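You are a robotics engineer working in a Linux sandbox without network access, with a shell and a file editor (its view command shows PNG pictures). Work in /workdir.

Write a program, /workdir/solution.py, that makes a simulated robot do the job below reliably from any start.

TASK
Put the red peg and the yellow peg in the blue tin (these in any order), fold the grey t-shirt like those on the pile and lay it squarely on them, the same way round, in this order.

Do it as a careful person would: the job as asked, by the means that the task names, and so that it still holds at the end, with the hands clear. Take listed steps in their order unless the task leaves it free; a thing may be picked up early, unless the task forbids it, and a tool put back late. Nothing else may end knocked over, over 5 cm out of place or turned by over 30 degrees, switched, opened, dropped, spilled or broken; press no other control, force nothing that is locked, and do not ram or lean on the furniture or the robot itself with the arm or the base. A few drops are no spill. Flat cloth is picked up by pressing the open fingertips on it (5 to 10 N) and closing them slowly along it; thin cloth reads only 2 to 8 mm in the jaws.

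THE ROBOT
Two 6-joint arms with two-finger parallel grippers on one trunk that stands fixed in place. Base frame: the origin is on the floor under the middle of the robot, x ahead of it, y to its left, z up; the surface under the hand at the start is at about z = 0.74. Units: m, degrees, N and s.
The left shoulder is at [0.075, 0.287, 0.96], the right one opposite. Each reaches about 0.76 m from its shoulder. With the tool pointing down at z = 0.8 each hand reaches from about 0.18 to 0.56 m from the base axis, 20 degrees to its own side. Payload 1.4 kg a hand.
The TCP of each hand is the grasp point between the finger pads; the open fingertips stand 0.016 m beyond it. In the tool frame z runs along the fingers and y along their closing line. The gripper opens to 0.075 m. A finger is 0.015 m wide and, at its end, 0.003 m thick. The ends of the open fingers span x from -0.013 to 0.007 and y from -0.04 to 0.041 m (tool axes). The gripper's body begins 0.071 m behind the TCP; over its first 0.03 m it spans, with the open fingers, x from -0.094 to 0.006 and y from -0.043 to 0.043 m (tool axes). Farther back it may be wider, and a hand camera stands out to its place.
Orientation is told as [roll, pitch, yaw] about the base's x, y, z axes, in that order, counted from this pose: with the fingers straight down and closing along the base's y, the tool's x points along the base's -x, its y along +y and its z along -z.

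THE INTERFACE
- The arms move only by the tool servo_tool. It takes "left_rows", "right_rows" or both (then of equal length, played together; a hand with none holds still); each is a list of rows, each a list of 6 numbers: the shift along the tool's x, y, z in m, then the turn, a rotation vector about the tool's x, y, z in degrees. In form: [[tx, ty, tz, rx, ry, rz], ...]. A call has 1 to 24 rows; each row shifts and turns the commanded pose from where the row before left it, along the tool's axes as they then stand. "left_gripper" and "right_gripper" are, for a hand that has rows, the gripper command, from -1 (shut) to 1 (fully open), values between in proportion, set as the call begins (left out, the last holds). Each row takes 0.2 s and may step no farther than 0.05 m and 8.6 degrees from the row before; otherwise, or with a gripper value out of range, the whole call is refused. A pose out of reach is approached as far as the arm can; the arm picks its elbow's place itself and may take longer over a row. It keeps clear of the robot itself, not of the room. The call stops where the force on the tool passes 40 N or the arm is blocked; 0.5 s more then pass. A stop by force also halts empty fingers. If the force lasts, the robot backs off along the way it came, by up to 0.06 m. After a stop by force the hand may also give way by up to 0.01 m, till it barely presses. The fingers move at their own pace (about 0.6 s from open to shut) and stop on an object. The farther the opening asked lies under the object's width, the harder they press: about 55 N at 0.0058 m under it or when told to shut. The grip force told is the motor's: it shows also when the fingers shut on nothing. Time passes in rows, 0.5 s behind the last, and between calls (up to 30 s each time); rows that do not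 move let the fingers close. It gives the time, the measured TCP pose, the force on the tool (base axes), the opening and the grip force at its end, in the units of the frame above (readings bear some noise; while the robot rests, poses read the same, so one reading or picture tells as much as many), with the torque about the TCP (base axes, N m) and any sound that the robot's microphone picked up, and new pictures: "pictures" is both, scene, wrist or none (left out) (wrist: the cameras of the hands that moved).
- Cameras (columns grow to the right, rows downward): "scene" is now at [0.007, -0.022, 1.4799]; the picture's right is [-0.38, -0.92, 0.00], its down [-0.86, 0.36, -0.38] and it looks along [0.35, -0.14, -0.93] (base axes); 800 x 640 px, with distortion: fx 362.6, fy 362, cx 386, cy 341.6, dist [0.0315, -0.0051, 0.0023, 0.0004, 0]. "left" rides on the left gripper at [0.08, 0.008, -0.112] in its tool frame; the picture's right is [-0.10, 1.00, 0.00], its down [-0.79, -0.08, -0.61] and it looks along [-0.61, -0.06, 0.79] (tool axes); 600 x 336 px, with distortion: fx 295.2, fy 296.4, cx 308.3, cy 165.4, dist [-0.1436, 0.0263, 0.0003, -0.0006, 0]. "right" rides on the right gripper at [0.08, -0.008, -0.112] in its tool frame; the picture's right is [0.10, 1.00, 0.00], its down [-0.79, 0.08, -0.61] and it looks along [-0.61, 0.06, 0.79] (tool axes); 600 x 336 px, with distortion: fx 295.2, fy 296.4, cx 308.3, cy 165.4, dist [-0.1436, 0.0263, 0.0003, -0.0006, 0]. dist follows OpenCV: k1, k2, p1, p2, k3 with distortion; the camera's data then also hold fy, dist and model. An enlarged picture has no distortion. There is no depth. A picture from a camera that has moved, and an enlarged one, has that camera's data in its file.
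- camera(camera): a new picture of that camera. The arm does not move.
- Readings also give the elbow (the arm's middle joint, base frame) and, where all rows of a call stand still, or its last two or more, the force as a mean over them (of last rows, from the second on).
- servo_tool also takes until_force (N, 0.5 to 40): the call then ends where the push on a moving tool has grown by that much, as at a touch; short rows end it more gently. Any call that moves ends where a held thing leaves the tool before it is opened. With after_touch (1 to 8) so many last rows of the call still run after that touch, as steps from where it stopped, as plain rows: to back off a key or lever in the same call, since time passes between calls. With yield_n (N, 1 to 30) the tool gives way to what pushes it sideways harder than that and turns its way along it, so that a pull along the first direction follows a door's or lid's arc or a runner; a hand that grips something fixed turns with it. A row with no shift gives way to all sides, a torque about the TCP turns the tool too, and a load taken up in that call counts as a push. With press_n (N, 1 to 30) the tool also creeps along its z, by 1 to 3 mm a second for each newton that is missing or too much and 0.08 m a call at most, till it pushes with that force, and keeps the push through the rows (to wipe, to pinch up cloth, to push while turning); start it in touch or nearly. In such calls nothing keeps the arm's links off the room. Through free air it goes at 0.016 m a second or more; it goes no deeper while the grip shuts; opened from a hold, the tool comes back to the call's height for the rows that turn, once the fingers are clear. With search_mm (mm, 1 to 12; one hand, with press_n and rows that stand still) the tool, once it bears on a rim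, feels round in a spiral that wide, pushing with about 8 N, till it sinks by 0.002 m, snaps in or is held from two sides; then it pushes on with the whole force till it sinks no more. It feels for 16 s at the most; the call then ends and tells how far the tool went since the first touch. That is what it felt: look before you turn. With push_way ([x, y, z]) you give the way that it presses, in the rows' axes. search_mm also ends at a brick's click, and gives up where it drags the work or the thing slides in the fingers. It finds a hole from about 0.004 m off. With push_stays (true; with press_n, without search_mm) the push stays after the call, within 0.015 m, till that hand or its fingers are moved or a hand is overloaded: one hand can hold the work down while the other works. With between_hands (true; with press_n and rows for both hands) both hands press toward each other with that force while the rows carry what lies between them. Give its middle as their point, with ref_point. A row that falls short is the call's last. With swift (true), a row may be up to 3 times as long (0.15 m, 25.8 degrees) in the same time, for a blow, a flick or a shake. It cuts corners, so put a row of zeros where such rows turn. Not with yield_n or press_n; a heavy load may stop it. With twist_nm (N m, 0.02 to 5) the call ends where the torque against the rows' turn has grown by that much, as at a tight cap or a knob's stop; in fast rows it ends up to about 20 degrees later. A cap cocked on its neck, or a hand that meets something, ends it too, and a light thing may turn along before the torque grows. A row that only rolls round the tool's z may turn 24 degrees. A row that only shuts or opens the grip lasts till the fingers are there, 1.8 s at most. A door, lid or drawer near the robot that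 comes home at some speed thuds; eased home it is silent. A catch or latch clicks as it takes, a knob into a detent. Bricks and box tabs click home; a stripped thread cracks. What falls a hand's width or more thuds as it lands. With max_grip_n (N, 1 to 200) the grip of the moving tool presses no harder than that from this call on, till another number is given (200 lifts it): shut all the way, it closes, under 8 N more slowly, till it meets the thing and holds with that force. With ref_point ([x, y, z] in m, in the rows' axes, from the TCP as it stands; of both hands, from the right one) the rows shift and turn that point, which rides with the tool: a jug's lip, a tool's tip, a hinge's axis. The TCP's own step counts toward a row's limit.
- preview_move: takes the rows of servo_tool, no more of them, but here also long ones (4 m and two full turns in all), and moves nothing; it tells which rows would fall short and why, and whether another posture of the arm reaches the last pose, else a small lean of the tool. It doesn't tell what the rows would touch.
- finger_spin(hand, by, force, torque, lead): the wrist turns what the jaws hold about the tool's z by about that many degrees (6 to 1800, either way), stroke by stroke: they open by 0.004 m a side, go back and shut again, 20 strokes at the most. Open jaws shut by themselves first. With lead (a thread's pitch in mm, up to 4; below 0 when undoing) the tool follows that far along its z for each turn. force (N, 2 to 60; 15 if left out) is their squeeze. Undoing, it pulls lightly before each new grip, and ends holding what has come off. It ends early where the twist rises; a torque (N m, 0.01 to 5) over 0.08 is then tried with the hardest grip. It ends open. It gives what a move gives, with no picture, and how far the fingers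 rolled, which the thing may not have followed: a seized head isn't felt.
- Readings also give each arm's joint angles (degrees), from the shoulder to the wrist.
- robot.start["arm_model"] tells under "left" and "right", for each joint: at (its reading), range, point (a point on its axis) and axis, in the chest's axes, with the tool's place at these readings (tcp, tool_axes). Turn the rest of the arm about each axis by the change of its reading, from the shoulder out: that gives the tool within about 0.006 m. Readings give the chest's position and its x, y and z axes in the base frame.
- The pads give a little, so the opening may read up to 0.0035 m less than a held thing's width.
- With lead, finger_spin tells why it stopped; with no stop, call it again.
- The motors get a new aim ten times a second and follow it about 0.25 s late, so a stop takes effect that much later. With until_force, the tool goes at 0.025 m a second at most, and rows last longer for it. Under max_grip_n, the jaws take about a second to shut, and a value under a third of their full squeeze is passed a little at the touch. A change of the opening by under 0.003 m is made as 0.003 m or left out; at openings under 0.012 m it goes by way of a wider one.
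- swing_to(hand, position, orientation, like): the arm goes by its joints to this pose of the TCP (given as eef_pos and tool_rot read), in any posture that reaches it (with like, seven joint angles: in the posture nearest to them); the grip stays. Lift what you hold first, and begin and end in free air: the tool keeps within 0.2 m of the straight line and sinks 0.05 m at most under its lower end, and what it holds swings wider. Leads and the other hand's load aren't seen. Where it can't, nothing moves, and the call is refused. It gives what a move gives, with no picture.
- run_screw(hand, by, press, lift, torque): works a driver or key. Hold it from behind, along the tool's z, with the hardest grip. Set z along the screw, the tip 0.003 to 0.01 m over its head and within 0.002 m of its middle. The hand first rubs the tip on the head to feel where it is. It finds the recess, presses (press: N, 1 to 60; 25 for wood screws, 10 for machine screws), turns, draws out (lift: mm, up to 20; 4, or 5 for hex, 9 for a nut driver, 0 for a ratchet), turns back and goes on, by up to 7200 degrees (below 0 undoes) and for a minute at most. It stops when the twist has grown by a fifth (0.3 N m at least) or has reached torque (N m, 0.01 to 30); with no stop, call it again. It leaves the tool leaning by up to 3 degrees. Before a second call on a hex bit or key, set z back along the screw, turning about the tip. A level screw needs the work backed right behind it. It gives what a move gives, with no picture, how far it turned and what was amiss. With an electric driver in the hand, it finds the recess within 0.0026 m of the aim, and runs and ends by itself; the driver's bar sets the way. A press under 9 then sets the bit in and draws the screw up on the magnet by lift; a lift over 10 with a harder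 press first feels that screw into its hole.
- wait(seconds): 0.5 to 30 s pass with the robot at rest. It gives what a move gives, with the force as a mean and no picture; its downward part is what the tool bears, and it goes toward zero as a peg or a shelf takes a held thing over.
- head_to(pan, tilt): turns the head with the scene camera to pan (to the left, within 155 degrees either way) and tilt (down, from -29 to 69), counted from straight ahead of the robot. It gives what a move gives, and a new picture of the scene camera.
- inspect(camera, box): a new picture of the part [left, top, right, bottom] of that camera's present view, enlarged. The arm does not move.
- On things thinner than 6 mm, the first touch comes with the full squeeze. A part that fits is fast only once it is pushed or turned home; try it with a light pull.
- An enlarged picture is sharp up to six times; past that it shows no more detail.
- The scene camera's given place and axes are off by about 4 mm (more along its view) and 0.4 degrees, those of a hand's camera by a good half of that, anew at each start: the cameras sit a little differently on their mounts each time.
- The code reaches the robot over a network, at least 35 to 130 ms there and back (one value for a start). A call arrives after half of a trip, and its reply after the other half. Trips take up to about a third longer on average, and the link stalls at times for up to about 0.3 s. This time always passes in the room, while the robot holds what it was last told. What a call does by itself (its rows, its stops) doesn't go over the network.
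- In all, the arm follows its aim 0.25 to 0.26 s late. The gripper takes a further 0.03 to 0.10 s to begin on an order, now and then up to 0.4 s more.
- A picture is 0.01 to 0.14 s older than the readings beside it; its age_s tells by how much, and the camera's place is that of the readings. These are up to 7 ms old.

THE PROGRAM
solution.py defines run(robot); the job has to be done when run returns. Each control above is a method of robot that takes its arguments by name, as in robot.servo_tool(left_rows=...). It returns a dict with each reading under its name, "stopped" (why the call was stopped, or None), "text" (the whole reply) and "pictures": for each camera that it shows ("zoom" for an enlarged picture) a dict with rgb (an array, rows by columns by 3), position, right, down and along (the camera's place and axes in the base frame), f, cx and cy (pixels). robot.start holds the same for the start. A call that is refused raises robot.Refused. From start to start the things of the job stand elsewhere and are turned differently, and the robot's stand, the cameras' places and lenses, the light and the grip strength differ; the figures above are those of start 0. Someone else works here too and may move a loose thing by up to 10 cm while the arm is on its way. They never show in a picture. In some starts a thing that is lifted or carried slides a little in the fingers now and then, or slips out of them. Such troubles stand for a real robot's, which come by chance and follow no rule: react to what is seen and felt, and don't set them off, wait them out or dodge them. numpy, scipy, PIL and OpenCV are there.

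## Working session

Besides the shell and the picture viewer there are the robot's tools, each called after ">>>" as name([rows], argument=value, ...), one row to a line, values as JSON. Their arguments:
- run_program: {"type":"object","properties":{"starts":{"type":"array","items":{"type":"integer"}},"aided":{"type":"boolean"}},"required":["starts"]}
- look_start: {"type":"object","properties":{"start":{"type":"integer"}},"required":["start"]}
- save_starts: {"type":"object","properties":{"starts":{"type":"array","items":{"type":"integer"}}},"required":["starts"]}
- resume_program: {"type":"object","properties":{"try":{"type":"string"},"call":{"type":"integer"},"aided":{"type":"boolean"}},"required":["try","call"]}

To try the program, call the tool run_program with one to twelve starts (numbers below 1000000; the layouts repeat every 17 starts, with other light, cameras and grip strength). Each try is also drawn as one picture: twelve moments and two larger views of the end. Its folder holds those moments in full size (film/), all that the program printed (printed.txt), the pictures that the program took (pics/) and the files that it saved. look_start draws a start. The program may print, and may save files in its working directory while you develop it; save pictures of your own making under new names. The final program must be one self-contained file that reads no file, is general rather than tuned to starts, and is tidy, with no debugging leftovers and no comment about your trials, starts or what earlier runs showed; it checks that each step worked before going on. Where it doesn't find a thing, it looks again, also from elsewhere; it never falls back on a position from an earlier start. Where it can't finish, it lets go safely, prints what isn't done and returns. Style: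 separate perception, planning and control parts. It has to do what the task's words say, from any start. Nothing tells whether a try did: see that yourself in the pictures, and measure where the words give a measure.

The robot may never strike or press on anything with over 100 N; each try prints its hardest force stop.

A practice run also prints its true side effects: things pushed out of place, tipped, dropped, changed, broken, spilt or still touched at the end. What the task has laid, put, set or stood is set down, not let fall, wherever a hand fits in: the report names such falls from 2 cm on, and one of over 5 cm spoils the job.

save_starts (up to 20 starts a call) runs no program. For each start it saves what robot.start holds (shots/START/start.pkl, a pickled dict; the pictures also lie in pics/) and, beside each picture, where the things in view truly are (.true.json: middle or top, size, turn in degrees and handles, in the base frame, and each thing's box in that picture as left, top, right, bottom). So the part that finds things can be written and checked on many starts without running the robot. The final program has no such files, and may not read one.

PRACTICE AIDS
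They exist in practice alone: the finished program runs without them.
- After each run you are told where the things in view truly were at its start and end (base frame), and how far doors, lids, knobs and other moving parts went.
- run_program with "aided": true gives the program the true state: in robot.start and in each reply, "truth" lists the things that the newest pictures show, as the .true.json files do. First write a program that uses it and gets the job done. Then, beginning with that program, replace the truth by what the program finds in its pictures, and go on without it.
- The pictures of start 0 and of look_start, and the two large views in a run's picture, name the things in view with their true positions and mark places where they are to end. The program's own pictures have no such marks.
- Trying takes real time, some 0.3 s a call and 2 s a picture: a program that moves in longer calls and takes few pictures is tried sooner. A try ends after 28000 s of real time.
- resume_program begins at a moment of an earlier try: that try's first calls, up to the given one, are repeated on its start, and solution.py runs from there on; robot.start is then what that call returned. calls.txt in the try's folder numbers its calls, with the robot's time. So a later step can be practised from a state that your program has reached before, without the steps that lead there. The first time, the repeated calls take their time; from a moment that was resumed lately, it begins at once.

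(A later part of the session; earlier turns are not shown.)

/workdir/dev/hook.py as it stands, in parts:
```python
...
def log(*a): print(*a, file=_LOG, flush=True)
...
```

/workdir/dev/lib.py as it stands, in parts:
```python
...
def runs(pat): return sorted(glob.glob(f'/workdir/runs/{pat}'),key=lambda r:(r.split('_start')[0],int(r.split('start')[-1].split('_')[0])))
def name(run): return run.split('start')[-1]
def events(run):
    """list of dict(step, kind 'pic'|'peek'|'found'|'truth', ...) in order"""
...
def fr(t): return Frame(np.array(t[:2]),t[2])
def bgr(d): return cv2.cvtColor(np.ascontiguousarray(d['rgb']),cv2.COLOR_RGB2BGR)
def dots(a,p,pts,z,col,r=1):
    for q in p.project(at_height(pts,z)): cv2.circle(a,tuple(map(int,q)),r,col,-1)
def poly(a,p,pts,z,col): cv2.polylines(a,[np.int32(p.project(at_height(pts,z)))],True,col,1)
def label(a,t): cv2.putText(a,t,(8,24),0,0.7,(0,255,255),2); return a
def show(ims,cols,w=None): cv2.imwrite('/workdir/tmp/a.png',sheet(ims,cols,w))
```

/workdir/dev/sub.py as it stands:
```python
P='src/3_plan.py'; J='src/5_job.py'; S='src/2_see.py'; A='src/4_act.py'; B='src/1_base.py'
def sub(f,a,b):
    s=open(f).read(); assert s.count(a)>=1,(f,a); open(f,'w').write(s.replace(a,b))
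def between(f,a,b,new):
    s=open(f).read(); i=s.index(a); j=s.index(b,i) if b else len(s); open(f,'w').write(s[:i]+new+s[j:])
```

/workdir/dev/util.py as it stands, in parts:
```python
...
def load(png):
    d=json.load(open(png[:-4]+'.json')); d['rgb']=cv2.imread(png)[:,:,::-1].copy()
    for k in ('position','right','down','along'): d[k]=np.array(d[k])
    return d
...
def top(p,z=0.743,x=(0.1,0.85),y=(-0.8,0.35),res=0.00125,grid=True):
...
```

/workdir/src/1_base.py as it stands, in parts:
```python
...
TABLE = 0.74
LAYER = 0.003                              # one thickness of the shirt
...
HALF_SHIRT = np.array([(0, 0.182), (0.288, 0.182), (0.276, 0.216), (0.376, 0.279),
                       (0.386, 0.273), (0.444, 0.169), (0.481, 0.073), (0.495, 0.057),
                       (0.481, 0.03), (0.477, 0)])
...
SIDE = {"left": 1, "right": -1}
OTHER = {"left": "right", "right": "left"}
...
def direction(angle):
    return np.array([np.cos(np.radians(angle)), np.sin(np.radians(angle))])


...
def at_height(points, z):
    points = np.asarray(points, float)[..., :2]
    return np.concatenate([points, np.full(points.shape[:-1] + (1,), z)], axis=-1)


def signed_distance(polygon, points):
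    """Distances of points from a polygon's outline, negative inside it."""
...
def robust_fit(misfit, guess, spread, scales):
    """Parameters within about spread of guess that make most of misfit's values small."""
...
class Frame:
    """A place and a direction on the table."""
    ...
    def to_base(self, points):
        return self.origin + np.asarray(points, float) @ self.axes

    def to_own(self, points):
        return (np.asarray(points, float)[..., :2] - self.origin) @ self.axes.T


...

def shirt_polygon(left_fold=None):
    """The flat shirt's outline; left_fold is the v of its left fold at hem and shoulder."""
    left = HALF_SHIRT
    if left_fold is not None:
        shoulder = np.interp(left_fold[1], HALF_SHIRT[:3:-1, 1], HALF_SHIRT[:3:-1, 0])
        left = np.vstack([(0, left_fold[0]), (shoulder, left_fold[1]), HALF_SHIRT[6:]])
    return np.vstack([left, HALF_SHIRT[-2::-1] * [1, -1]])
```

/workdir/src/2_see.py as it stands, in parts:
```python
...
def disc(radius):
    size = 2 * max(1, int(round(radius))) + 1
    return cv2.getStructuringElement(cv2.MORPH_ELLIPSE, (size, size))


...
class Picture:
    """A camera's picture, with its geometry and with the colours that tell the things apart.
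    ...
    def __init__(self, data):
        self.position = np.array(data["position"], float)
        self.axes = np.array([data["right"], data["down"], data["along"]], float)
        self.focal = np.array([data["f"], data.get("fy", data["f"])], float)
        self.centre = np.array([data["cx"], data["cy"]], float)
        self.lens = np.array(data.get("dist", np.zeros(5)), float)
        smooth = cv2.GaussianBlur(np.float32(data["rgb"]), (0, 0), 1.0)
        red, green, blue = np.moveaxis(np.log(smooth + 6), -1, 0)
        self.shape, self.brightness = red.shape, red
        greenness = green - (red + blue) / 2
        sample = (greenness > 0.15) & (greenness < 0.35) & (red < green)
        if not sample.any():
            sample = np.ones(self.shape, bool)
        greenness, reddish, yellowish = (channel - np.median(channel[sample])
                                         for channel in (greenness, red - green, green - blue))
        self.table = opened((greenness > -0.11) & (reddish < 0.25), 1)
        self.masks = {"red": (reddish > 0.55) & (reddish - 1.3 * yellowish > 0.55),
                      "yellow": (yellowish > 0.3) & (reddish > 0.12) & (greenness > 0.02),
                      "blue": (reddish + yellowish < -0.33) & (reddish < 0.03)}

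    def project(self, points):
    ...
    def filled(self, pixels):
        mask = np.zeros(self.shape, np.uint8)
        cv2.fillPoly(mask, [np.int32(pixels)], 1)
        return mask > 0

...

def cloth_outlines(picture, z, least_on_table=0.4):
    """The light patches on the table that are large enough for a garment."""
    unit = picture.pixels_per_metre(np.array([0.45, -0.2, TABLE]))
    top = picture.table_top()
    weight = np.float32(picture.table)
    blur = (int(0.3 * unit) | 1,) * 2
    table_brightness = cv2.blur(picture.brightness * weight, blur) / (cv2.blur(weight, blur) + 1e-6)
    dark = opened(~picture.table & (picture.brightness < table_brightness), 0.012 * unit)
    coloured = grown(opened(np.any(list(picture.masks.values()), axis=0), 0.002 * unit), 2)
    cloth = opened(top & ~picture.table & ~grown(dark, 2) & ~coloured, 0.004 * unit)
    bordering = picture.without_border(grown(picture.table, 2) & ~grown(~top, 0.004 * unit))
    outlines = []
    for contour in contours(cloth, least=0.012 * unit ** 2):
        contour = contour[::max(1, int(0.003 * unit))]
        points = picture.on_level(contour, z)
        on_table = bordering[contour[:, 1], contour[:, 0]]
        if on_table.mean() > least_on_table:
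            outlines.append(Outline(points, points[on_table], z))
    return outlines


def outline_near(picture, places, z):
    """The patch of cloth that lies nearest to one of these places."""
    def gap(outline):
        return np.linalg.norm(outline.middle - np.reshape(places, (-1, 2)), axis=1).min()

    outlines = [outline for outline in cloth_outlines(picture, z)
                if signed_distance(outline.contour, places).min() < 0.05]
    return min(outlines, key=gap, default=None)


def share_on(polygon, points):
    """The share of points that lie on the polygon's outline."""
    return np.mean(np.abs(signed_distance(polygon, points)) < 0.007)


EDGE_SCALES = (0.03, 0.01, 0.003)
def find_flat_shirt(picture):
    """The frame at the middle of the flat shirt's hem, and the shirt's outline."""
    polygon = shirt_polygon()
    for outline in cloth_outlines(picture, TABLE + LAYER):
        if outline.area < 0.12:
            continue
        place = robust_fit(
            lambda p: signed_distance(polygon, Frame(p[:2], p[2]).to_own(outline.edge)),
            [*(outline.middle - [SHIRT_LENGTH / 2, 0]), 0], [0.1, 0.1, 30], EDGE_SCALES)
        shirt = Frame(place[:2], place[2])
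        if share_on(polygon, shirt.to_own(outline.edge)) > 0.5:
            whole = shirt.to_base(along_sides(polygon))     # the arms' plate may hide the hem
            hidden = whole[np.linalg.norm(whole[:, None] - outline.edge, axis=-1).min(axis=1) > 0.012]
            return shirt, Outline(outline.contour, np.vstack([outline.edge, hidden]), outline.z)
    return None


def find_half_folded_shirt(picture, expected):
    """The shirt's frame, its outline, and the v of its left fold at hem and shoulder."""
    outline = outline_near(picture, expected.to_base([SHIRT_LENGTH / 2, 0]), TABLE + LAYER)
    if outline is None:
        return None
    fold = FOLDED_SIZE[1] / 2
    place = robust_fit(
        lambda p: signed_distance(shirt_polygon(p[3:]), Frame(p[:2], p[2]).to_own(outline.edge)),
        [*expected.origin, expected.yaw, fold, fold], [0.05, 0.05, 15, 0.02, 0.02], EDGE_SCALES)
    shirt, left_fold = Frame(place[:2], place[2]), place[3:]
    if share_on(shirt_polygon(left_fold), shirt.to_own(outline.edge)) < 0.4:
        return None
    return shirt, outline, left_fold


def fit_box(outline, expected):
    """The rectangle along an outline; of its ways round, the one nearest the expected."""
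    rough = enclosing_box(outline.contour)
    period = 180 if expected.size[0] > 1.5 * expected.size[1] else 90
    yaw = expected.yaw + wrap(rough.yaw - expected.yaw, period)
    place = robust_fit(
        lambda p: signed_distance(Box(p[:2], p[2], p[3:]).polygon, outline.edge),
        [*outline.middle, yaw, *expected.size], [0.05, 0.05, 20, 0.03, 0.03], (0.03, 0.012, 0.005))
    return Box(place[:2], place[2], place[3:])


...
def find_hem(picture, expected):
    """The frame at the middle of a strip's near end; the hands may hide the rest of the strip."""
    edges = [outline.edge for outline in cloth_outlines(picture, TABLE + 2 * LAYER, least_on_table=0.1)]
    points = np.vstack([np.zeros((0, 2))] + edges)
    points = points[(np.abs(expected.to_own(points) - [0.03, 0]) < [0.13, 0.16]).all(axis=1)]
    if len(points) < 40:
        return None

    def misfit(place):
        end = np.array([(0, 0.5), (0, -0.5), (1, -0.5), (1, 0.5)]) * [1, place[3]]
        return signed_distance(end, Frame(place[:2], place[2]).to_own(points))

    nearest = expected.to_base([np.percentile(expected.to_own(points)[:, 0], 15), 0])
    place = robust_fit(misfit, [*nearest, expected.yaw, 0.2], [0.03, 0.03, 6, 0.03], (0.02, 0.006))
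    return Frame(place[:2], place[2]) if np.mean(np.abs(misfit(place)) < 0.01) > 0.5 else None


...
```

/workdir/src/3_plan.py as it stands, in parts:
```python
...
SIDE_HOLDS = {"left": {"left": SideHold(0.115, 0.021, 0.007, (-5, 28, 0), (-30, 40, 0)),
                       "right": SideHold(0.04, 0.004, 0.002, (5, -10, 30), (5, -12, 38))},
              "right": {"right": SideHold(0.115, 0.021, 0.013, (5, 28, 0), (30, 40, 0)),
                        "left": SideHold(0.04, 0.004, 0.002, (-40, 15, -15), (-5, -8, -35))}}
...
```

View /workdir/tmp/a.png

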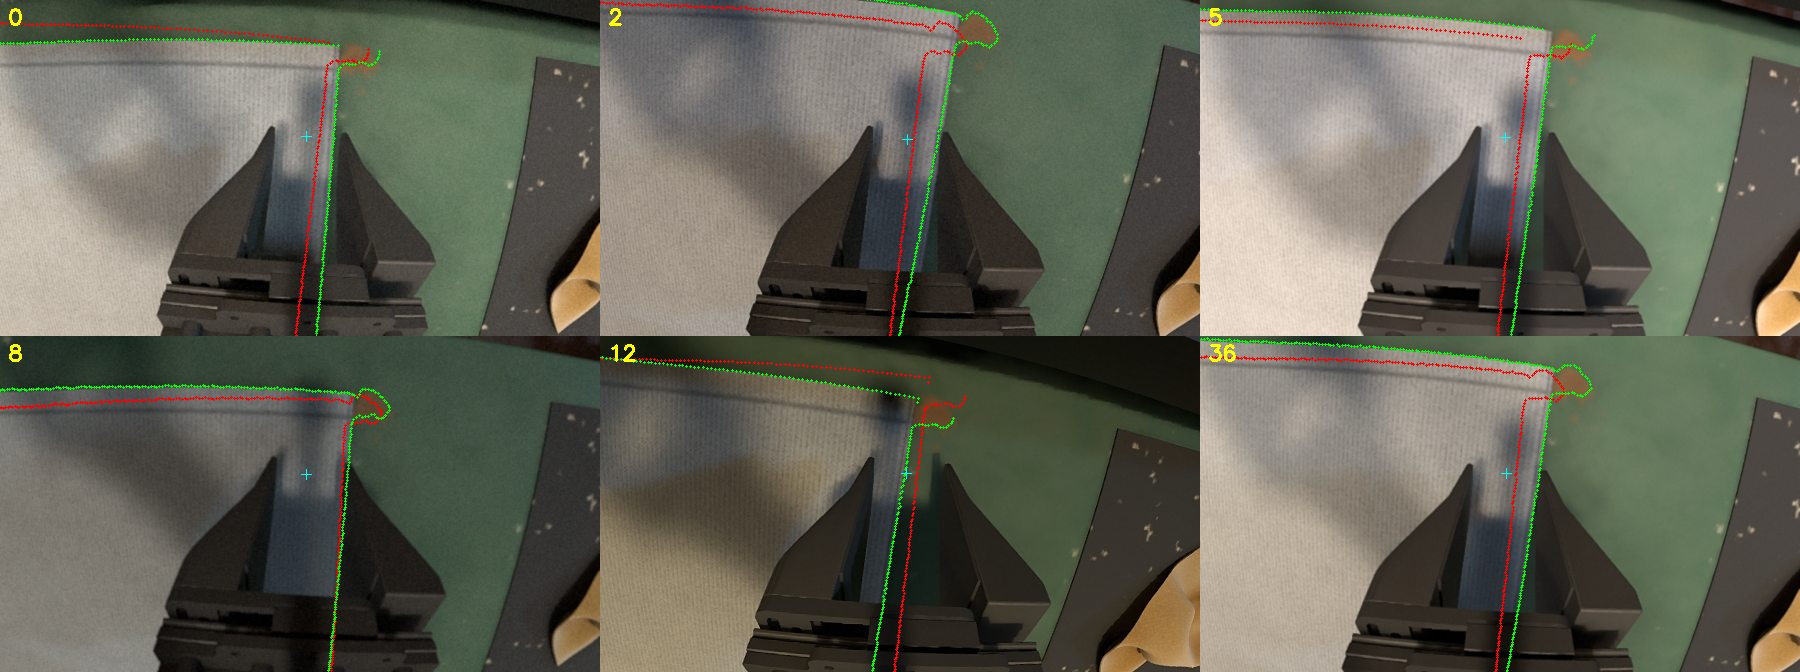

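```bash
cd /workdir && awk '/== 2/,/== 3/' runs/041_start12/log.txt | cut -c1-170 | grep -v "^      [dT]" | sed -n '7,34p'; python - <<'EOF'
exec(open('/workdir/dev/lib.py').read())
# colour of the stain against the cloth
for r in runs('041_start*'):
    E=events(r); z=[x for x in E if x['cam']=='zoom' and x['step']=='2'][0]; d=load(z['file']); p=Picture(d); sh,o=find_flat_shirt(p)
    L=np.log(cv2.GaussianBlur(np.float32(d['rgb']),(0,0),1)+6); R=L[...,0]-L[...,1]; Y=L[...,1]-L[...,2]; R-=np.median(R[p.table]); Y-=np.median(Y[p.table])
    m=p.filled(p.project(at_height(o.contour,o.z))); inner=cv2.erode(np.uint8(m),disc(15))>0
    st=p.filled(p.project(at_height(sh.to_base([(-0.01,0.187),(0.02,0.187),(0.02,0.21),(-0.01,0.21)]),0.74)))&~p.table
    print(name(r),'cloth R',np.percentile(R[inner],[0.1,50,99.9]),'Y',np.percentile(Y[inner],[0.1,50,99.9]),'stain R',np.percentile(R[st],[10,50,90]) if st.any() else '', 'Y',np.percentile(Y[st],[10,50,90]) if st.any() else '')
EOF
```

```text
 47   66.7 servo r24 [ 0.303 -0.015  0.863] [ -7. -21.   0.] F[-2. -2.  0.] w34.2 g0 
 48   68.3 servo r5 [0.227 0.046 0.784] [  0. -25.  -1.] F[-1. -1.  0.] w34.2 g0 
 49    0.0 camer pic:right 
   > fit [-13.   7.  -1.] [1.  0.7 3.4] 104 1.0
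 50   69.7 servo r3 [0.211 0.047 0.755] [  0. -25.   0.] F[2. 0. 0.] w34.2 g0 
 51   71.1 servo r4 [0.204 0.045 0.744] [ -0. -27.   0.] F[ 2. -2.  9.] w34.2 g0 P 
 52   72.0 servo r2 [0.204 0.045 0.744] [ -1. -27.   0.] F[ 0. -2. 10.] w34.2 g0 P 
 53   77.6 servo r1 [0.203 0.043 0.743] [ -1. -27.  -0.] F[ 1. -3.  9.] w12.3 g0 P 
 54   78.8 servo r1 [0.202 0.043 0.743] [ -1. -28.  -0.] F[3. 0. 7.] w0.0 g41 
 55   79.8 servo r2 [0.216 0.044 0.748] [ -0. -24.   3.] F[ 3.  2. -0.] w34.0 g0 
 56   80.8 servo r2 [0.215 0.042 0.753] [  0. -24.   3.] F[ 1.  1. -1.] w34.0 g0 
 57   82.2 servo r4 [0.208 0.041 0.744] [ -0. -27.   3.] F[ 0. -2.  9.] w33.9 g0 P 
 58   83.2 servo r2 [0.208 0.041 0.744] [ -0. -27.   3.] F[ 0. -1.  9.] w33.9 g0 P 
 59   84.2 servo r1 [0.207 0.04  0.743] [ -1. -27.   3.] F[-0. -3.  7.] w12.0 g0 P 
 60   85.5 servo r1 [0.206 0.04  0.743] [ -1. -27.   3.] F[3. 1. 6.] w0.0 g41 
 61   86.5 servo r2 [0.223 0.043 0.753] [  1. -23.  -1.] F[-2. -3.  1.] w34.0 g0 
 62   87.5 servo r2 [0.219 0.036 0.755] [  0. -24.  -3.] F[-1. -1.  0.] w34.0 g0 
 63   88.9 servo r4 [0.211 0.035 0.744] [ -1. -27.  -3.] F[ 1. -1.  9.] w34.0 g0 P 
 64   89.9 servo r2 [0.21  0.035 0.744] [ -1. -27.  -3.] F[ 2. -1.  9.] w34.0 g0 P 
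 65   91.2 servo r1 [0.208 0.033 0.744] [ -1. -28.  -3.] F[-0. -1.  6.] w13.0 g1 P 
 66   96.8 servo r1 [0.208 0.033 0.744] [ -1. -28.  -3.] F[1. 0. 6.] w3.9 g18 
 67  101.4 servo l19 [0.533 0.146 0.787] [-18.  20.  -0.] F[-1. -0.  1.] w34.1 g0 
 68    0.0 camer pic:left 
   > fit [  3. -12.   1.] [ 0.2  0.6 -0.6] 102 0.67
 69  102.7 servo l3 [0.546 0.151 0.755] [-17.  23.  -0.] F[0. 1. 1.] w34.1 g0 
 70  103.7 servo l2 [0.544 0.153 0.753] [-18.  23.  -0.] F[-1. -0.  2.] w34.1 g0 
 71  104.7 servo l2 [0.54  0.154 0.752] [-18.  22.   0.] F[-1.  0.  0.] w34.1 g0 
 72  106.1 servo l4 [0.536 0.156 0.737] [-18.  21.   0.] F[-4.  1. 11.] w34.1 g0 P 
0 cloth R [0.215 0.226 0.258] Y [-0.195 -0.182 -0.147] stain R [0.257 0.267 0.465] Y [-0.141 -0.117  0.128]
2 cloth R [0.208 0.221 0.247] Y [-0.205 -0.183 -0.137] stain R [0.29  0.433 0.473] Y [0.061 0.113 0.147]
4 cloth R [0.206 0.219 0.255] Y [-0.208 -0.184 -0.121] stain R [0.262 0.271 0.465] Y [-0.122 -0.111  0.128]
5 cloth R [0.209 0.222 0.251] Y [-0.209 -0.19  -0.151] stain R [0.254 0.28  0.454] Y [-0.144 -0.083  0.122]
7 cloth R [0.209 0.225 0.266] Y [-0.212 -0.187 -0.133] stain R [0.25  0.262 0.453] Y [-0.146 -0.135  0.114]
8 cloth R [0.211 0.226 0.259] Y [-0.202 -0.181 -0.147] stain R [0.299 0.43  0.46 ] Y [0.051 0.107 0.128]
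12 cloth R [0.207 0.221 0.246] Y [-0.215 -0.187 -0.123] stain R [0.257 0.263 0.463] Y [-0.131 -0.123  0.133]
17 cloth R [0.208 0.227 0.253] Y [-0.209 -0.185 -0.147] stain R [0.256 0.277 0.469] Y [-0.141 -0.092  0.123]
22 cloth R [0.206 0.225 0.261] Y [-0.205 -0.182 -0.137] stain R [0.253 0.269 0.458] Y [-0.144 -0.125  0.11 ]
24 cloth R [0.211 0.228 0.273] Y [-0.217 -0.19  -0.132] stain R [0.256 0.271 0.47 ] Y [-0.146 -0.117  0.115]
36 cloth R [0.212 0.223 0.243] Y [-0.201 -0.187 -0.154] stain R [0.29  0.418 0.451] Y [0.063 0.115 0.143]
39 cloth R [0.208 0.222 0.266] Y [-0.208 -0.189 -0.132] stain R [0.257 0.267 0.462] Y [-0.138 -0.126  0.125]
```

```bash
cd /workdir && cat > dev/holds.py <<'EOF'
exec(open('/workdir/dev/lib.py').read())
import collections
T=collections.defaultdict(list)
for pat in sys.argv[1:]:
  for r in runs(pat):
    step=None; fit=None; cur=None; n=0; rec={}
    for l in open(r+'/log.txt'):
        if l.startswith('=='): step=l.split()[1]; rec={}
        m=re.search(r'pic:(left|right)',l)
        if m: cur=m[1][0]; fit=np.zeros(3); n=0; prevP=False
        m=re.search(r'> fit \[([^\]]*)\] \[([^\]]*)\]',l)
        if m: fit=np.array(m[2].split(),float)
        ms=re.findall(r' ([lr])(\d+) \[([^\]]*)\] \[([^\]]*)\] F\[[^\]]*\] w([\d.]+) g(\d+)',l)
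        if step in('2','3','4','7') and len(ms)==1 and ms[0][0]==cur:
            h,k,p,a,w,g=ms[0]; a=np.array(a.split(),float)
            if prevP and ' P' not in l and k=='1' and float(w)<12:
                roll=a[2]+fit[:2]@direction(a[0]); n+=1
                rec[h]=[r.split('/')[-1].replace('_start',':')+"'"*(n-1),roll,float(w),float(w)]; T[step+h].append(rec[h])
            prevP=l.rstrip().endswith(' P')
        elif ms and rec:
            for h,k,p,a,w,g in ms:
                if h in rec and float(w)<12 and len(rec)==(1 if step=='7' else 2): rec[h][3]=float(w)
for k in sorted(T): print(k,' '.join(f"{n[1:]}|{ro:+.1f}|{w}{'>'+str(e) if abs(e-w)>0.3 else ''}" for n,ro,w,e in sorted(T[k],key=lambda t:t[1])),'\n')
EOF
python dev/holds.py '039_start*' '040_start*' '041_start*'
```

```text
2l 41:7|-3.5|1.8 40:7|-3.1|2.9>1.6 39:7|-3.0|3.6 39:4|-2.7|3.8 40:4|-2.7|3.2>2.0 41:24|-2.2|1.8 39:36|-1.4|2.2 41:4|-1.2|3.8 39:38|-1.1|3.7 40:8|-1.1|1.7 41:8|-1.0|2.1 41:36|-0.8|3.1>2.8 40:36|-0.6|1.7 41:2|-0.4|3.5 40:0|-0.3|3.4 39:39|-0.2|3.0 40:12|-0.1|2.7 39:0|-0.0|3.9 41:12|+0.0|2.4 41:17|+0.1|1.3>1.0 40:2|+0.1|3.8 41:39|+0.1|1.8 39:17|+0.4|1.9 39:21|+0.4|3.4 41:22|+0.5|3.2 41:5|+0.6|3.7 39:34|+0.7|3.7 40:5|+0.9|2.5 39:25|+0.9|3.1>1.8 41:0|+1.0|3.0 40:17|+1.1|0.0 39:5|+1.8|2.7 39:22|+2.5|2.3 40:22|+2.9|1.7 40:17'|+4.1|2.6 40:39|+4.6|2.6 

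2r 40:12''|-4.0|3.9 41:0|-2.7|2.1 39:5|-2.3|2.7 41:12''|-2.0|3.9 40:39|-2.0|4.2>2.9 39:0|-1.9|3.7 39:34|-1.8|2.0 39:25|-1.8|3.3>2.2 40:5|-1.5|2.7>2.0 41:17|-1.4|1.9 40:8|-1.3|0.0 41:5|-1.2|1.3>0.0 41:39|-1.1|1.8 41:24|-1.1|4.2>3.8 39:4|-1.0|3.5 39:17|-1.0|3.8>2.6 39:39|-1.0|4.0 40:0|-1.0|4.7>4.2 40:7|-1.0|3.4 40:12|-1.0|0.0 40:17|-1.0|2.2 40:2|-0.9|2.4>1.0 41:36|-0.8|3.1 39:7|-0.7|3.7>3.4 41:7|-0.6|1.8 39:36|-0.2|3.9 40:36|-0.1|2.2 41:2|-0.1|1.8>0.0 41:4|-0.0|2.9>2.0 39:22|+0.0|3.8 40:4|+0.0|2.0 40:22|+0.0|2.6>2.3 41:8|+0.1|0.0 39:38|+0.1|3.7>3.4 41:22|+0.2|1.7 39:21|+0.4|2.9 40:24|+0.5|3.8 41:12|+1.0|0.0 40:8'|+2.7|3.8 40:12'|+3.0|0.0 41:8'|+3.1|4.0 41:12'|+4.0|0.0 

3l 41:17'|-1.9|2.2 41:7|-1.7|2.5 41:12|-1.6|3.0 41:24|-1.0|2.8 40:7|-0.7|3.7 39:7|-0.7|4.5 39:36|+0.1|3.9 40:39|+0.4|2.9>2.4 39:34|+0.5|4.3 41:36|+0.6|2.5 39:22|+0.6|4.6 40:22|+0.7|4.1 41:22|+0.7|1.7 40:2|+0.7|4.9 39:4|+0.8|3.2 39:38|+0.9|2.8 41:39|+1.1|1.8 41:17|+1.1|1.0 40:5|+1.1|2.2 40:36|+1.2|1.7 39:21|+1.3|3.7 39:5|+1.3|3.7 39:0|+1.3|2.4 39:17|+1.4|2.6 39:39|+1.5|4.3>3.8 40:4|+1.6|4.6 40:0|+1.6|1.6 40:17|+1.6|4.2>3.8 41:4|+1.7|2.3 40:12|+1.8|2.4 41:0|+2.0|1.6 39:25|+2.7|2.0 41:8|+2.9|2.1 40:8|+3.1|1.5 

3r 41:8|-3.8|3.2 41:12'|-2.9|0.8 41:7|-2.6|1.6 39:36|-2.4|3.1 41:24|-2.2|1.6>1.2 39:25|-2.2|3.7>2.2 41:36|-2.2|2.0>1.7 40:36|-2.2|3.9>2.2 39:22|-1.4|2.6 40:7|-1.2|1.8 39:7|-1.1|2.4 40:2|-1.0|1.4 40:8|-0.9|2.1 40:22|-0.8|2.0 40:5|-0.7|3.5 39:4|-0.6|2.0>1.7 41:22|-0.6|1.7 41:4|-0.4|1.2 39:38|-0.2|2.8 40:39|-0.2|1.4 39:5|+0.0|3.5 41:39|+0.9|3.4 39:39|+0.9|3.7 39:0|+0.9|2.7 41:17|+1.0|2.9>1.9 41:12|+1.1|1.8 40:4|+1.5|1.7 39:21|+1.5|3.4 41:0|+1.6|3.4>2.0 40:12|+1.7|1.6>1.0 39:17|+2.0|2.6 40:0|+2.6|3.6>2.1 39:34|+2.6|3.6 40:17|+3.0|3.5>1.6 

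4l 39:38''|-3.3|4.3 40:39|-2.6|2.4 41:36|-2.2|2.2 39:36|-2.2|3.4 41:39|-2.1|3.2 41:24|-1.9|3.4 40:7|-1.8|3.7>3.4 39:5|-1.7|2.0 40:36|-1.3|0.0 40:5|-1.3|0.0 40:8|-1.1|2.9 39:25|-1.1|1.5 40:4|-0.9|3.8>2.3 40:22|-0.8|0.0 41:8|-0.8|1.7 39:22|-0.7|1.7 41:4|-0.6|2.9>3.2 39:4|-0.6|1.7 41:22|-0.5|2.6>2.3 41:7|-0.5|3.3 39:38|-0.3|0.6 40:2|-0.0|0.0 39:21|+0.2|2.5 39:39|+0.4|1.8 40:5'|+0.7|1.8 39:7|+0.8|3.0 39:17|+0.9|2.9 40:22'|+1.2|3.5>2.3 39:0|+1.6|2.9 40:36'|+1.7|2.0 39:34|+1.8|2.4 41:0|+1.8|0.0 41:17|+2.2|3.2 40:17|+2.2|1.9 40:0|+2.6|1.6 40:2'|+3.0|1.8 40:12|+3.0|3.4 41:12|+3.5|3.5 39:38'|+3.7|1.9 41:0'|+6.8|2.1 

4r 40:39'|-2.3|3.4 41:24'|-1.5|2.5 41:12|-0.9|2.7>2.4 40:36|-0.6|2.8 41:0'|-0.4|4.5 40:7|+0.1|3.9 41:36|+0.3|2.8 40:12|+0.5|1.8 39:36|+0.5|3.4 39:25|+0.6|3.5>1.8 39:38|+0.7|4.3>2.5 40:5|+0.9|4.5>2.0 39:4|+0.9|4.1 39:7|+0.9|4.6 40:4|+1.1|4.1 41:8|+1.3|1.5>1.1 39:5|+1.5|1.8>1.5 40:39|+1.7|0.0 39:21|+1.8|1.1 41:39|+1.8|4.5 40:8|+1.8|4.0>1.7 41:4|+1.9|3.5 41:7|+2.0|3.2 39:39|+2.1|2.7>2.4 40:2|+2.2|2.1 41:17|+2.2|2.6>0.0 39:34|+2.3|4.1 39:22|+2.4|3.5 41:24|+2.5|0.0 41:22|+2.5|4.1>2.3 40:22|+2.9|3.8 41:0|+3.6|0.0 40:0|+3.9|4.1 39:0|+4.1|4.4 40:17|+4.5|4.8 39:17|+4.5|3.2>2.9 

7r 40:36|+8.0|6.7 40:39|+8.1|6.7 41:4|+8.2|6.4 39:7|+8.3|6.1 41:8|+8.3|6.7 39:4|+8.6|5.2 40:2|+8.8|7.0 40:8|+9.0|5.9 39:36|+9.0|6.7 40:5|+9.0|6.3 39:22|+9.2|4.1 41:0|+9.2|6.2 40:4|+9.3|6.1 40:12|+9.3|6.4 39:0|+9.4|5.0 39:38|+9.5|5.3 41:7|+9.6|6.5 41:22|+9.7|6.4 41:39|+9.7|6.2 40:22|+9.8|4.6 39:5|+9.8|6.3 41:36|+9.8|6.7 40:7|+9.9|6.0 39:17|+9.9|7.4 39:21|+10.0|7.3 40:0|+10.0|4.8 40:17|+10.2|5.1 41:24|+10.3|6.0 39:25|+10.3|6.6 39:34|+10.3|6.1 41:12|+10.7|5.0 39:39|+12.1|6.6 
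```

```bash
cd /workdir && cat dev/widths.py; cat > /tmp/e.py <<'EOF'
exec(open('dev/sub.py').read())
sub(S,'''                      "blue": (reddish + yellowish < -0.33) & (reddish < 0.03)}''','''                      "orange": (reddish > 0.33) & (yellowish > 0.03),
                      "blue": (reddish + yellowish < -0.33) & (reddish < 0.03)}''')
between(B,'def shirt_polygon(',None,'''def shirt_polygon(folds):
    """The shirt's outline; folds tells, for each side that is folded in, how wide it is at hem and shoulder."""
    def half(fold):
        if fold is None:
            return HALF_SHIRT
        shoulder = np.interp(fold[1], HALF_SHIRT[:3:-1, 1], HALF_SHIRT[:3:-1, 0])
        return np.vstack([(0, fold[0]), (shoulder, fold[1]), HALF_SHIRT[6:]])

    return np.vstack([half(folds.get("left")), half(folds.get("right"))[-2::-1] * [1, -1]])


''')
sub(S,'polygon = shirt_polygon()','polygon = shirt_polygon({})')
sub(S,'shirt_polygon(p[3:])','shirt_polygon({"left": p[3:]})')
sub(S,'shirt_polygon(left_fold)','shirt_polygon({"left": left_fold})')
sub(S,'def cloth_outlines(picture, z, least_on_table=0.4):','def cloth_outlines(picture, z, least_area=0.012, least_on_table=0.4):')
sub(S,'least=0.012 * unit ** 2','least=least_area * unit ** 2')
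sub(S,'''def outline_near(''','''def cloth_edges(picture, z):
    """The points where cloth borders on bare table, also where the arms cut it up in the picture."""
    return np.vstack([np.zeros((0, 2))] + [outline.edge for outline in cloth_outlines(picture, z, 0.001, 0.05)])


def outline_near(''')
sub(S,'''    edges = [outline.edge for outline in cloth_outlines(picture, TABLE + 2 * LAYER, least_on_table=0.1)]
    points = np.vstack([np.zeros((0, 2))] + edges)
''','''    points = cloth_edges(picture, TABLE + 2 * LAYER)
''')
sub(S,'''def fit_box(''','''def find_lifted_shirt(picture, expected, side, folds):
    """The shirt's frame while the hands hold up that side of it."""
    polygon, points = shirt_polygon(folds), cloth_edges(picture, TABLE + LAYER)
    own = expected.to_own(points)
    points = points[(SIDE[side] * own[:, 1] < 0.09) & (np.abs(signed_distance(polygon, own)) < 0.06)]
    if len(points) < 60:
        return None
    place = robust_fit(lambda p: signed_distance(polygon, Frame(p[:2], p[2]).to_own(points)),
                       [*expected.origin, expected.yaw], [0.03, 0.03, 6], EDGE_SCALES)
    shirt = Frame(place[:2], place[2])
    return shirt if share_on(polygon, shirt.to_own(points)) > 0.5 else None


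def find_held_fold(picture, expected, side, folds):
    """The shirt's frame and how wide that side is at hem and shoulder, while the hands still hold it."""
    points = cloth_edges(picture, TABLE + 2 * LAYER)
    points = points[np.abs(signed_distance(shirt_polygon(folds), expected.to_own(points))) < 0.04]
    if len(points) < 60:
        return None

    def misfit(p):
        return signed_distance(shirt_polygon({**folds, side: p[3:]}), Frame(p[:2], p[2]).to_own(points))

    place = robust_fit(misfit, [*expected.origin, expected.yaw, *folds[side]], [0.005, 0.005, 1, 0.02, 0.02], EDGE_SCALES[1:])
    return (Frame(place[:2], place[2]), place[3:]) if np.mean(np.abs(misfit(place)) < 0.007) > 0.5 else None


def fit_box(''')
EOF
python /tmp/e.py; cat > dev/mid.py <<'EOF'
exec(open('/workdir/dev/lib.py').read())
ims=[]
for r in runs(sys.argv[1]):
    E=events(r); folds={}
    for e in E:
        k=e['peek']
        if e['step']=='3' and e['found'] and 'find_half' in e['found'][0]:
            sh,_,lf=find_half_folded_shirt(Picture(load(e['file'])),shirt); folds={'left':lf}; print('      released',np.round(1000*shirt.to_own(sh.origin)),round(sh.yaw-shirt.yaw,1),np.round(lf*1000))
        if not k or k['name'] not in('drag','arc'): continue
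        d=load(e['file']); p=Picture(d); a=bgr(d); side=k['side']; sign=SIDE[side]; hands=(OTHER[side],side)
        dots(a,p,cloth_edges(p,0.743),0.743,(0,0,255),2)
        if k['name']=='drag':
            place=fr(k['place']); shirt=find_lifted_shirt(p,place,side,folds)
            if shirt is None: print(name(r),side,'NONE'); shirt=place
            held={h:shirt.to_own(k['pose'][h][:2])+[0,sign*SIDE_HOLDS[side][h].loss] for h in hands}
            print(name(r).rjust(3),side[0],'off',np.round(1000*place.to_own(shirt.origin)),round(shirt.yaw-place.yaw,1),'held-planned',*[np.round(1000*(held[h]-k['spots'][h])*[1,sign]) for h in hands],'w',[round(k['w'][h]*1000,1) for h in hands],end=' ')
            poly(a,p,shirt.to_base(shirt_polygon(folds)),0.743,(0,255,0))
        else:
            pred=[sign*(held[h][1]+shirt.to_own(k['pose'][h][:2])[1])/2 for h in hands]
            f=find_held_fold(p,shirt,side,{**folds,side:np.array(pred)})
            print('pred',np.round(1000*np.array(pred)),'seen',f and (np.round(1000*shirt.to_own(f[0].origin)),round(float(f[0].yaw-shirt.yaw),1),np.round(f[1]*1000)),end='\n' if side=='right' else '')
            if f: poly(a,p,f[0].to_base(shirt_polygon({**folds,side:f[1]})),0.746,(0,255,0))
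        if name(r) in sys.argv[2:]: ims.append(label(a,name(r)))
if ims: show(ims,4,480)
EOF
python dev/mid.py '041_start*' 12 22 36 | sed 's/array//g'
```

```text
import sys,re; sys.path.insert(0,'/workdir/dev')
from util import *
for f in ('1_base','2_see'): exec(open(f'/workdir/src/{f}.py').read())
np.set_printoptions(precision=0,suppress=True,linewidth=200)
def span(fr,o,us):
    c=fr.to_own(o.contour); r=[]
    for u in us:
        v=c[np.abs(c[:,0]-u)<0.006,1]; r.append((v.max(),v.min()) if len(v) else (np.nan,np.nan))
    return np.array(r)*1000
for run in sorted(glob.glob(f'/workdir/runs/{sys.argv[1]}'),key=lambda r:int(r.split('start')[-1])):
    files=sorted(glob.glob(run+'/pics/*zoom.png')); L=open(run+'/log.txt').read().split('\n'); k=0; out=run.split('start')[-1].rjust(3); seen=set(); place=None
    for n,l in enumerate(L):
        if l.startswith('=='): step=l.split()[1]
        m=re.search(r'plan_work_place: Frame\(\[\s*(\S+)\s+(\S+?)\s*\]',l)
        if m: place=np.array([float(m[1]),float(m[2])])
        if 'pic:zoom' in l:
            nxt=' '.join(x for x in L[n+1:n+3] if x.startswith('   >'))
            m=re.search(r'> (find_\w+): \(?(?:Box|Frame)\(\[\s*(\S+)\s+(\S+?)\s*\],([-\d.]+)',nxt)
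            if m and (step,m[1]) not in seen:
                seen.add((step,m[1])); fr=Frame(np.array([float(m[2]),float(m[3])]),float(m[4]))
                if m[1]=='find_half_folded_shirt':
                    o=outline_near(Picture(load(files[k])),fr.to_base([0.24,0]),0.743); s=span(fr,o,(0.03,0.12,0.24,0.36,0.44))
                    out+=f" off {(fr.origin-place)*1000} {fr.yaw:4.1f} left {s[:,0]}"
                if m[1]=='find_bundle' and step=='4':
                    o=outline_near(Picture(load(files[k])),fr.origin,0.746); s=span(fr,o,np.array((0.03,0.12,0.24,0.36,0.44))-0.238)
                    out+=f" strip {s[:,0]-s[:,1]} mid {s.mean(1)}"
                if m[1]=='find_bundle' and step in '567':
                    sz=re.search(r',\[(\S+)\s+(\S+?)\s*\]\)',nxt); out+=f" {step}:{float(sz[1])*1000:.0f}x{float(sz[2])*1000:.0f}"
            k+=1
    print(out)
  0 l off [2. 5.] 0.3 held-planned [ 2. -2.] [-2. -6.] w [2.0, 2.9] pred [103. 100.] seen (([-3., -0.]), 0.4, ([93., 84.]))      released [-1. -1.] 0.3 [96. 83.]
  0 r off [7. 4.] -3.2 held-planned [-1. -4.] [  7. -15.] w [1.6, 2.0] pred [107.  95.] seen (([0., 0.]), -0.1, ([111.,  87.]))
  4 l off [-6. 12.] -1.0 held-planned [ 7. -7.] [ 3. -6.] w [2.0, 3.8] pred [ 97. 101.] seen (([-1.,  1.]), 0.1, ([91., 92.]))      released [-0. -0.] -0.0 [94. 93.]
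  4 r off [ 1. -1.] -1.9 held-planned [ 2. -5.] [  6. -13.] w [2.3, 1.2] pred [104.  98.] seen (([1., 1.]), -0.2, ([109., 103.]))
  7 l off [-8.  9.] 1.2 held-planned [16. -6.] [ 13. -16.] w [1.6, 1.6] pred [98. 89.] seen (([2., 1.]), -0.9, ([103.,  97.]))      released [-2.  2.] -1.6 [103. 101.]
  7 r off [ 8. -2.] -2.7 held-planned [-1. -9.] [  1. -17.] w [2.5, 1.6] pred [102.  90.] seen (([0., 0.]), -0.5, ([62., 88.]))
  8 l off [-2. 25.] -1.2 held-planned [  3. -23.] [-10. -15.] w [3.8, 1.9] pred [82. 89.] seen (([-6., -3.]), 1.1, ([82., 89.]))      released [-5. -4.] 1.1 [85. 90.]
  8 r off [11. -1.] -2.1 held-planned [-5. -3.] [ -2. -14.] w [1.9, 3.0] pred [105.  98.] seen (([1., 2.]), -0.4, ([122.,  82.]))
 12 l off [-29.  38.] -1.3 held-planned [ 29. -33.] [ 23. -28.] w [3.9, 2.3] pred [71. 78.] seen (([2., 1.]), -1.3, ([63., 82.]))      released [-1.  1.] -1.4 [64. 85.]
 12 r off [  2. -13.] -0.3 held-planned [  1. -10.] [ -2. -15.] w [2.7, 0.7] pred [96. 95.] seen (([ 6., -0.]), 0.4, ([96., 89.]))
 17 l off [-5.  3.] -0.1 held-planned [8. 1.] [ 3. -2.] w [1.9, 1.0] pred [105. 104.] seen (([-1.,  1.]), -0.1, ([108., 105.]))      released [-1. -1.] 0.3 [110. 109.]
 17 r off [-5. -9.] -2.4 held-planned [  9. -15.] [ 19. -22.] w [2.2, 1.9] pred [96. 83.] seen (([1., 1.]), -0.3, ([73., 86.]))
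 22 l off [ 4. -3.] 1.0 held-planned [2. 7.] [-1. -3.] w [1.7, 3.2] pred [111. 103.] seen (([-2.,  2.]), 0.1, ([107.,  86.]))      released [-1.  1.] 0.1 [112.  86.]
 22 r off [10. -2.] -2.1 held-planned [-4. -3.] [ -0. -14.] w [1.7, 1.7] pred [103.  96.] seen (([-1.,  1.]), -0.3, ([115.,  82.]))
 24 l off [-5.  9.] -0.4 held-planned [10. -3.] [ 2. -5.] w [3.8, 1.8] pred [100. 101.] seen (([-3., -1.]), 0.4, ([ 90., 111.]))      released [-2. -2.] 0.1 [ 95. 109.]
 24 r off [-3.  5.] -3.1 held-planned [ 6. -4.] [ 15. -14.] w [2.8, 1.4] pred [107.  92.] seen (([-1.,  1.]), -0.7, ([ 68., 115.]))
 36 l off [ 9. -2.] 1.6 held-planned [-2.  6.] [-0. -7.] w [3.1, 2.8] pred [110.  99.] seen (([-4., -1.]), 0.9, ([102.,  87.]))      released [-2. -2.] 0.7 [104.  87.]
 36 r off [9. 3.] -2.6 held-planned [-3. -2.] [  5. -14.] w [2.2, 2.0] pred [107.  97.] seen (([ 2., -0.]), -0.1, ([105.,  88.]))
 39 l off [-1.  0.] -0.1 held-planned [2. 3.] [ 0. -0.] w [1.8, 1.8] pred [108. 106.] seen (([-2.,  1.]), 0.1, ([107., 103.]))      released [-2. -1.] 0.6 [111. 102.]
 39 r off [ 7. -4.] 0.1 held-planned [-6. -2.] [-8. -3.] w [1.8, 3.2] pred [105. 105.] seen (([-1.,  1.]), -0.2, ([100.,  97.]))
```

View /workdir/tmp/a.png

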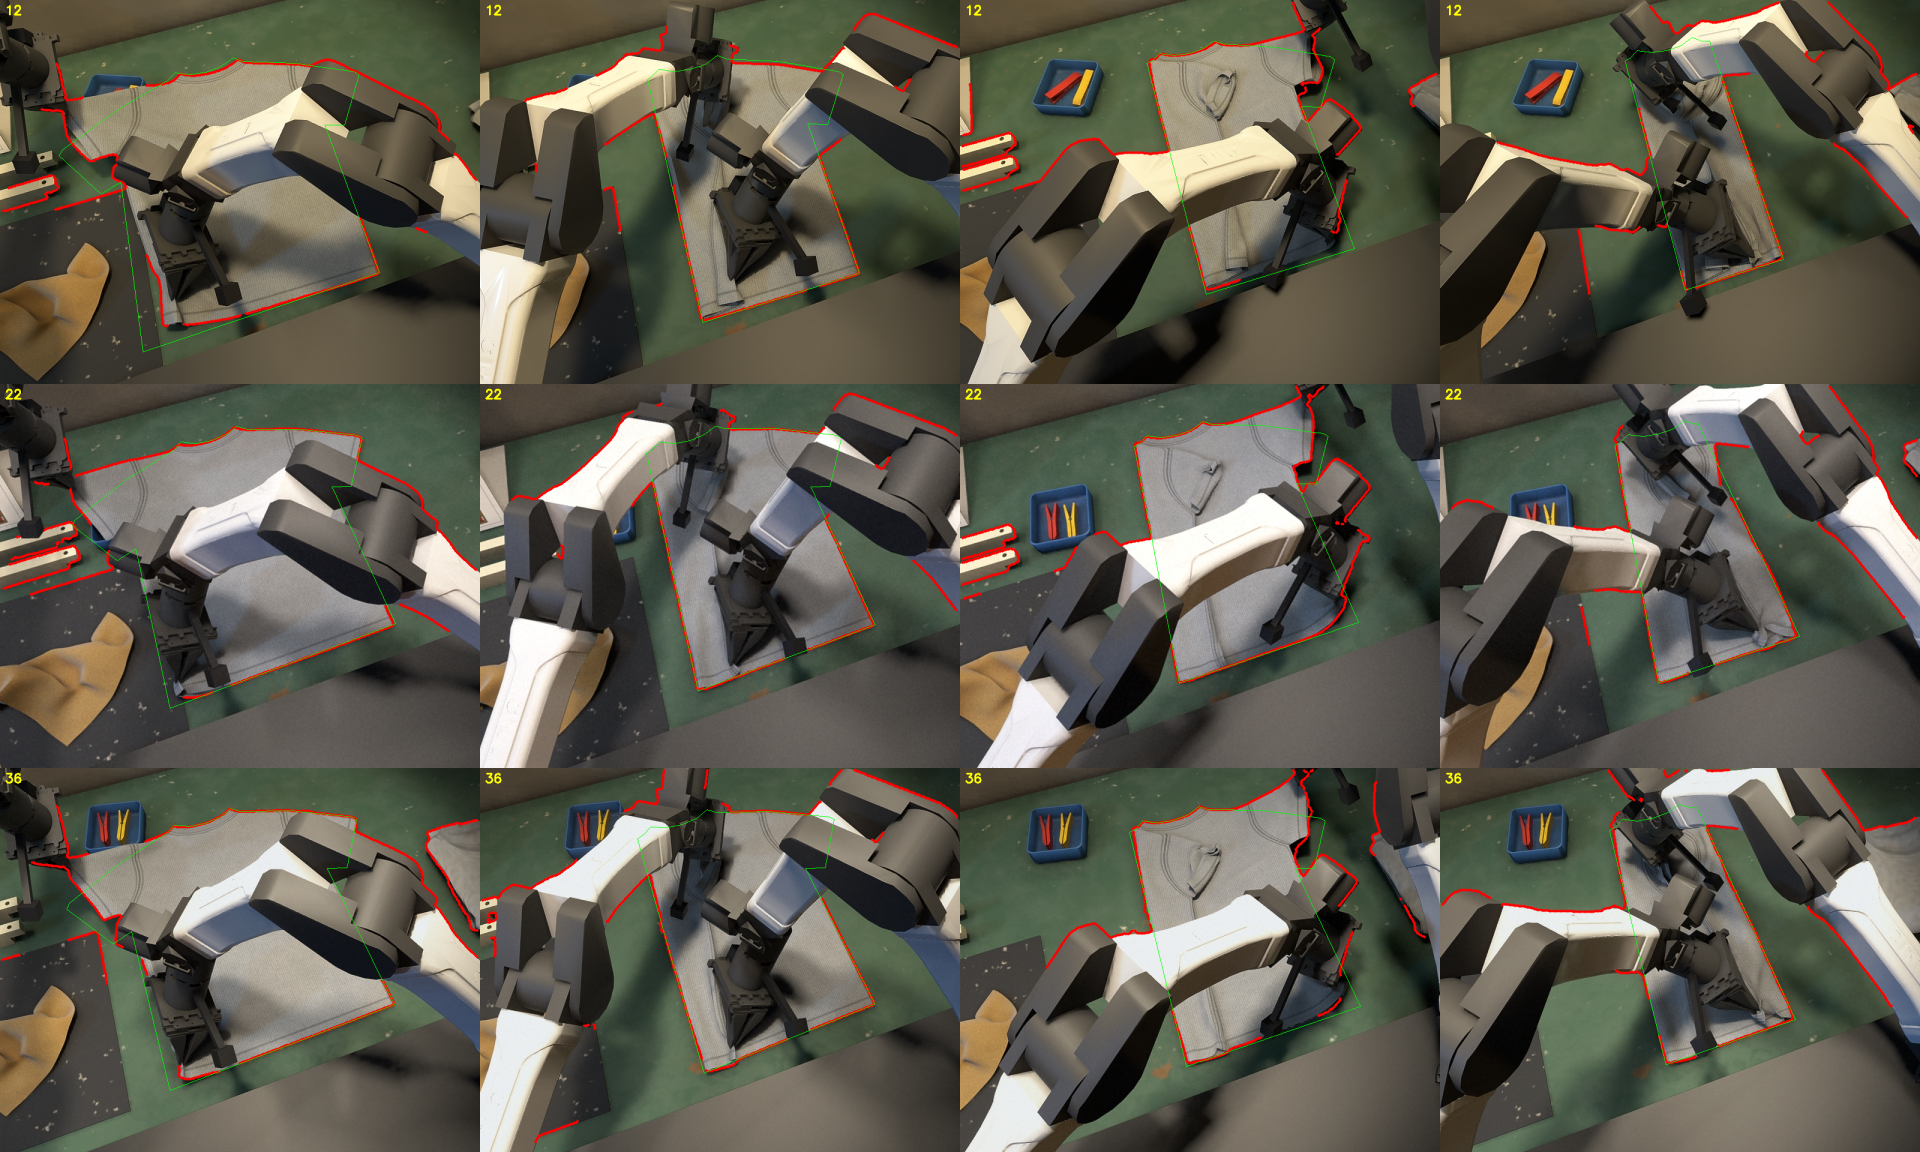

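```bash
cd /workdir && python - <<'EOF'
exec(open('/workdir/dev/lib.py').read())
ims=[]
for r in runs('041_start*'):
    E=events(r); z=[e for e in E if e['step']=='4' and e['cam']=='zoom']
    if not z: continue
    m=re.search(r'Box\(\[\s*(\S+)\s+(\S+?)\s*\]',z[0]['found'][0]); c=[float(m[1]),float(m[2])]
    im=top(load(z[0]['file']),0.748,(c[0]-0.27,c[0]+0.27),(c[1]-0.14,c[1]+0.14),res=0.00085,grid=False); im=np.uint8(np.clip(im*(235./np.percentile(im,99.3)),0,255))
    ims.append(label(im,name(r)))
    k=[e['peek'] for e in E if e['peek'] and e['peek'].get('side')=='right']
    print(name(r),[e['found'] for e in E if e['step']=='3' and e['cam']=='left'][0],[x['pose']['left'] for x in k])
show(ims,5)
EOF
```

```text
0 ['fit [-1.  3. -3.] [ 2.8 -0.9 -3.4] 222 1.0'] [(0.2649, -0.2165, 0.7741, -39.8, 21.3, -22.7), (0.2684, -0.1124, 0.7641, -5.1, -6.0, -39.9)]
4 ['fit [-9.  3.  0.] [ 1.1 -0.3  1.2] 219 1.0'] [(0.2554, -0.2036, 0.7763, -44.9, 20.3, -18.9), (0.2593, -0.0934, 0.7633, -4.8, -8.1, -35.3)]
7 ['fit [ -5.   5. -10.] [1.  1.9 1.6] 172 1.0'] [(0.2566, -0.2996, 0.7726, -39.9, 35.0, -34.6), (0.2581, -0.1884, 0.7655, 5.1, -16.5, -43.7)]
8 ['fit [ 7. 19. -5.] [ 4.4 -0.5  1.8] 187 1.0'] [(0.2901, -0.1699, 0.7791, -40.0, 16.6, -15.3), (0.2892, -0.0673, 0.7618, -4.7, -5.9, -34.8)]
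12 ['fit [-9. -0. -8.] [-2.7 -0.3  0.8] 162 0.44'] [(0.2158, -0.1465, 0.7793, -35.2, 8.0, -19.7), (0.2188, -0.052, 0.7639, -4.9, -10.2, -35.6)]
17 ['fit [-1.  2. -1.] [ 1.6 -0.5 -3. ] 226 1.0'] [(0.2594, -0.2099, 0.7756, -39.8, 17.6, -22.6), (0.2617, -0.1052, 0.7639, 0.5, -10.5, -39.3)]
22 ['fit [ 11.  14. -10.] [ 5.3  1.7 -2.1] 219 1.0'] [(0.2737, -0.2117, 0.7795, -45.0, 22.8, -18.9), (0.2691, -0.1016, 0.7612, -4.9, -6.5, -38.9)]
24 ['fit [-3.  2. -5.] [0.2 2.  0.5] 147 1.0'] [(0.2543, -0.3072, 0.7698, -40.2, 32.1, -38.4), (0.259, -0.1952, 0.7646, -0.1, -12.8, -47.5)]
36 ['fit [ 14.  17. -19.] [ 4.1  1.3 -1.3] 215 0.99'] [(0.2793, -0.2341, 0.7745, -40.2, 27.9, -22.5), (0.2765, -0.1288, 0.7637, -4.3, -6.6, -39.1)]
39 ['fit [  2.  20. -16.] [ 4.9  1.2 -1. ] 226 0.99'] [(0.2664, -0.2023, 0.7792, -39.9, 18.9, -18.8), (0.2648, -0.09, 0.7622, -4.6, -8.3, -39.3)]
```

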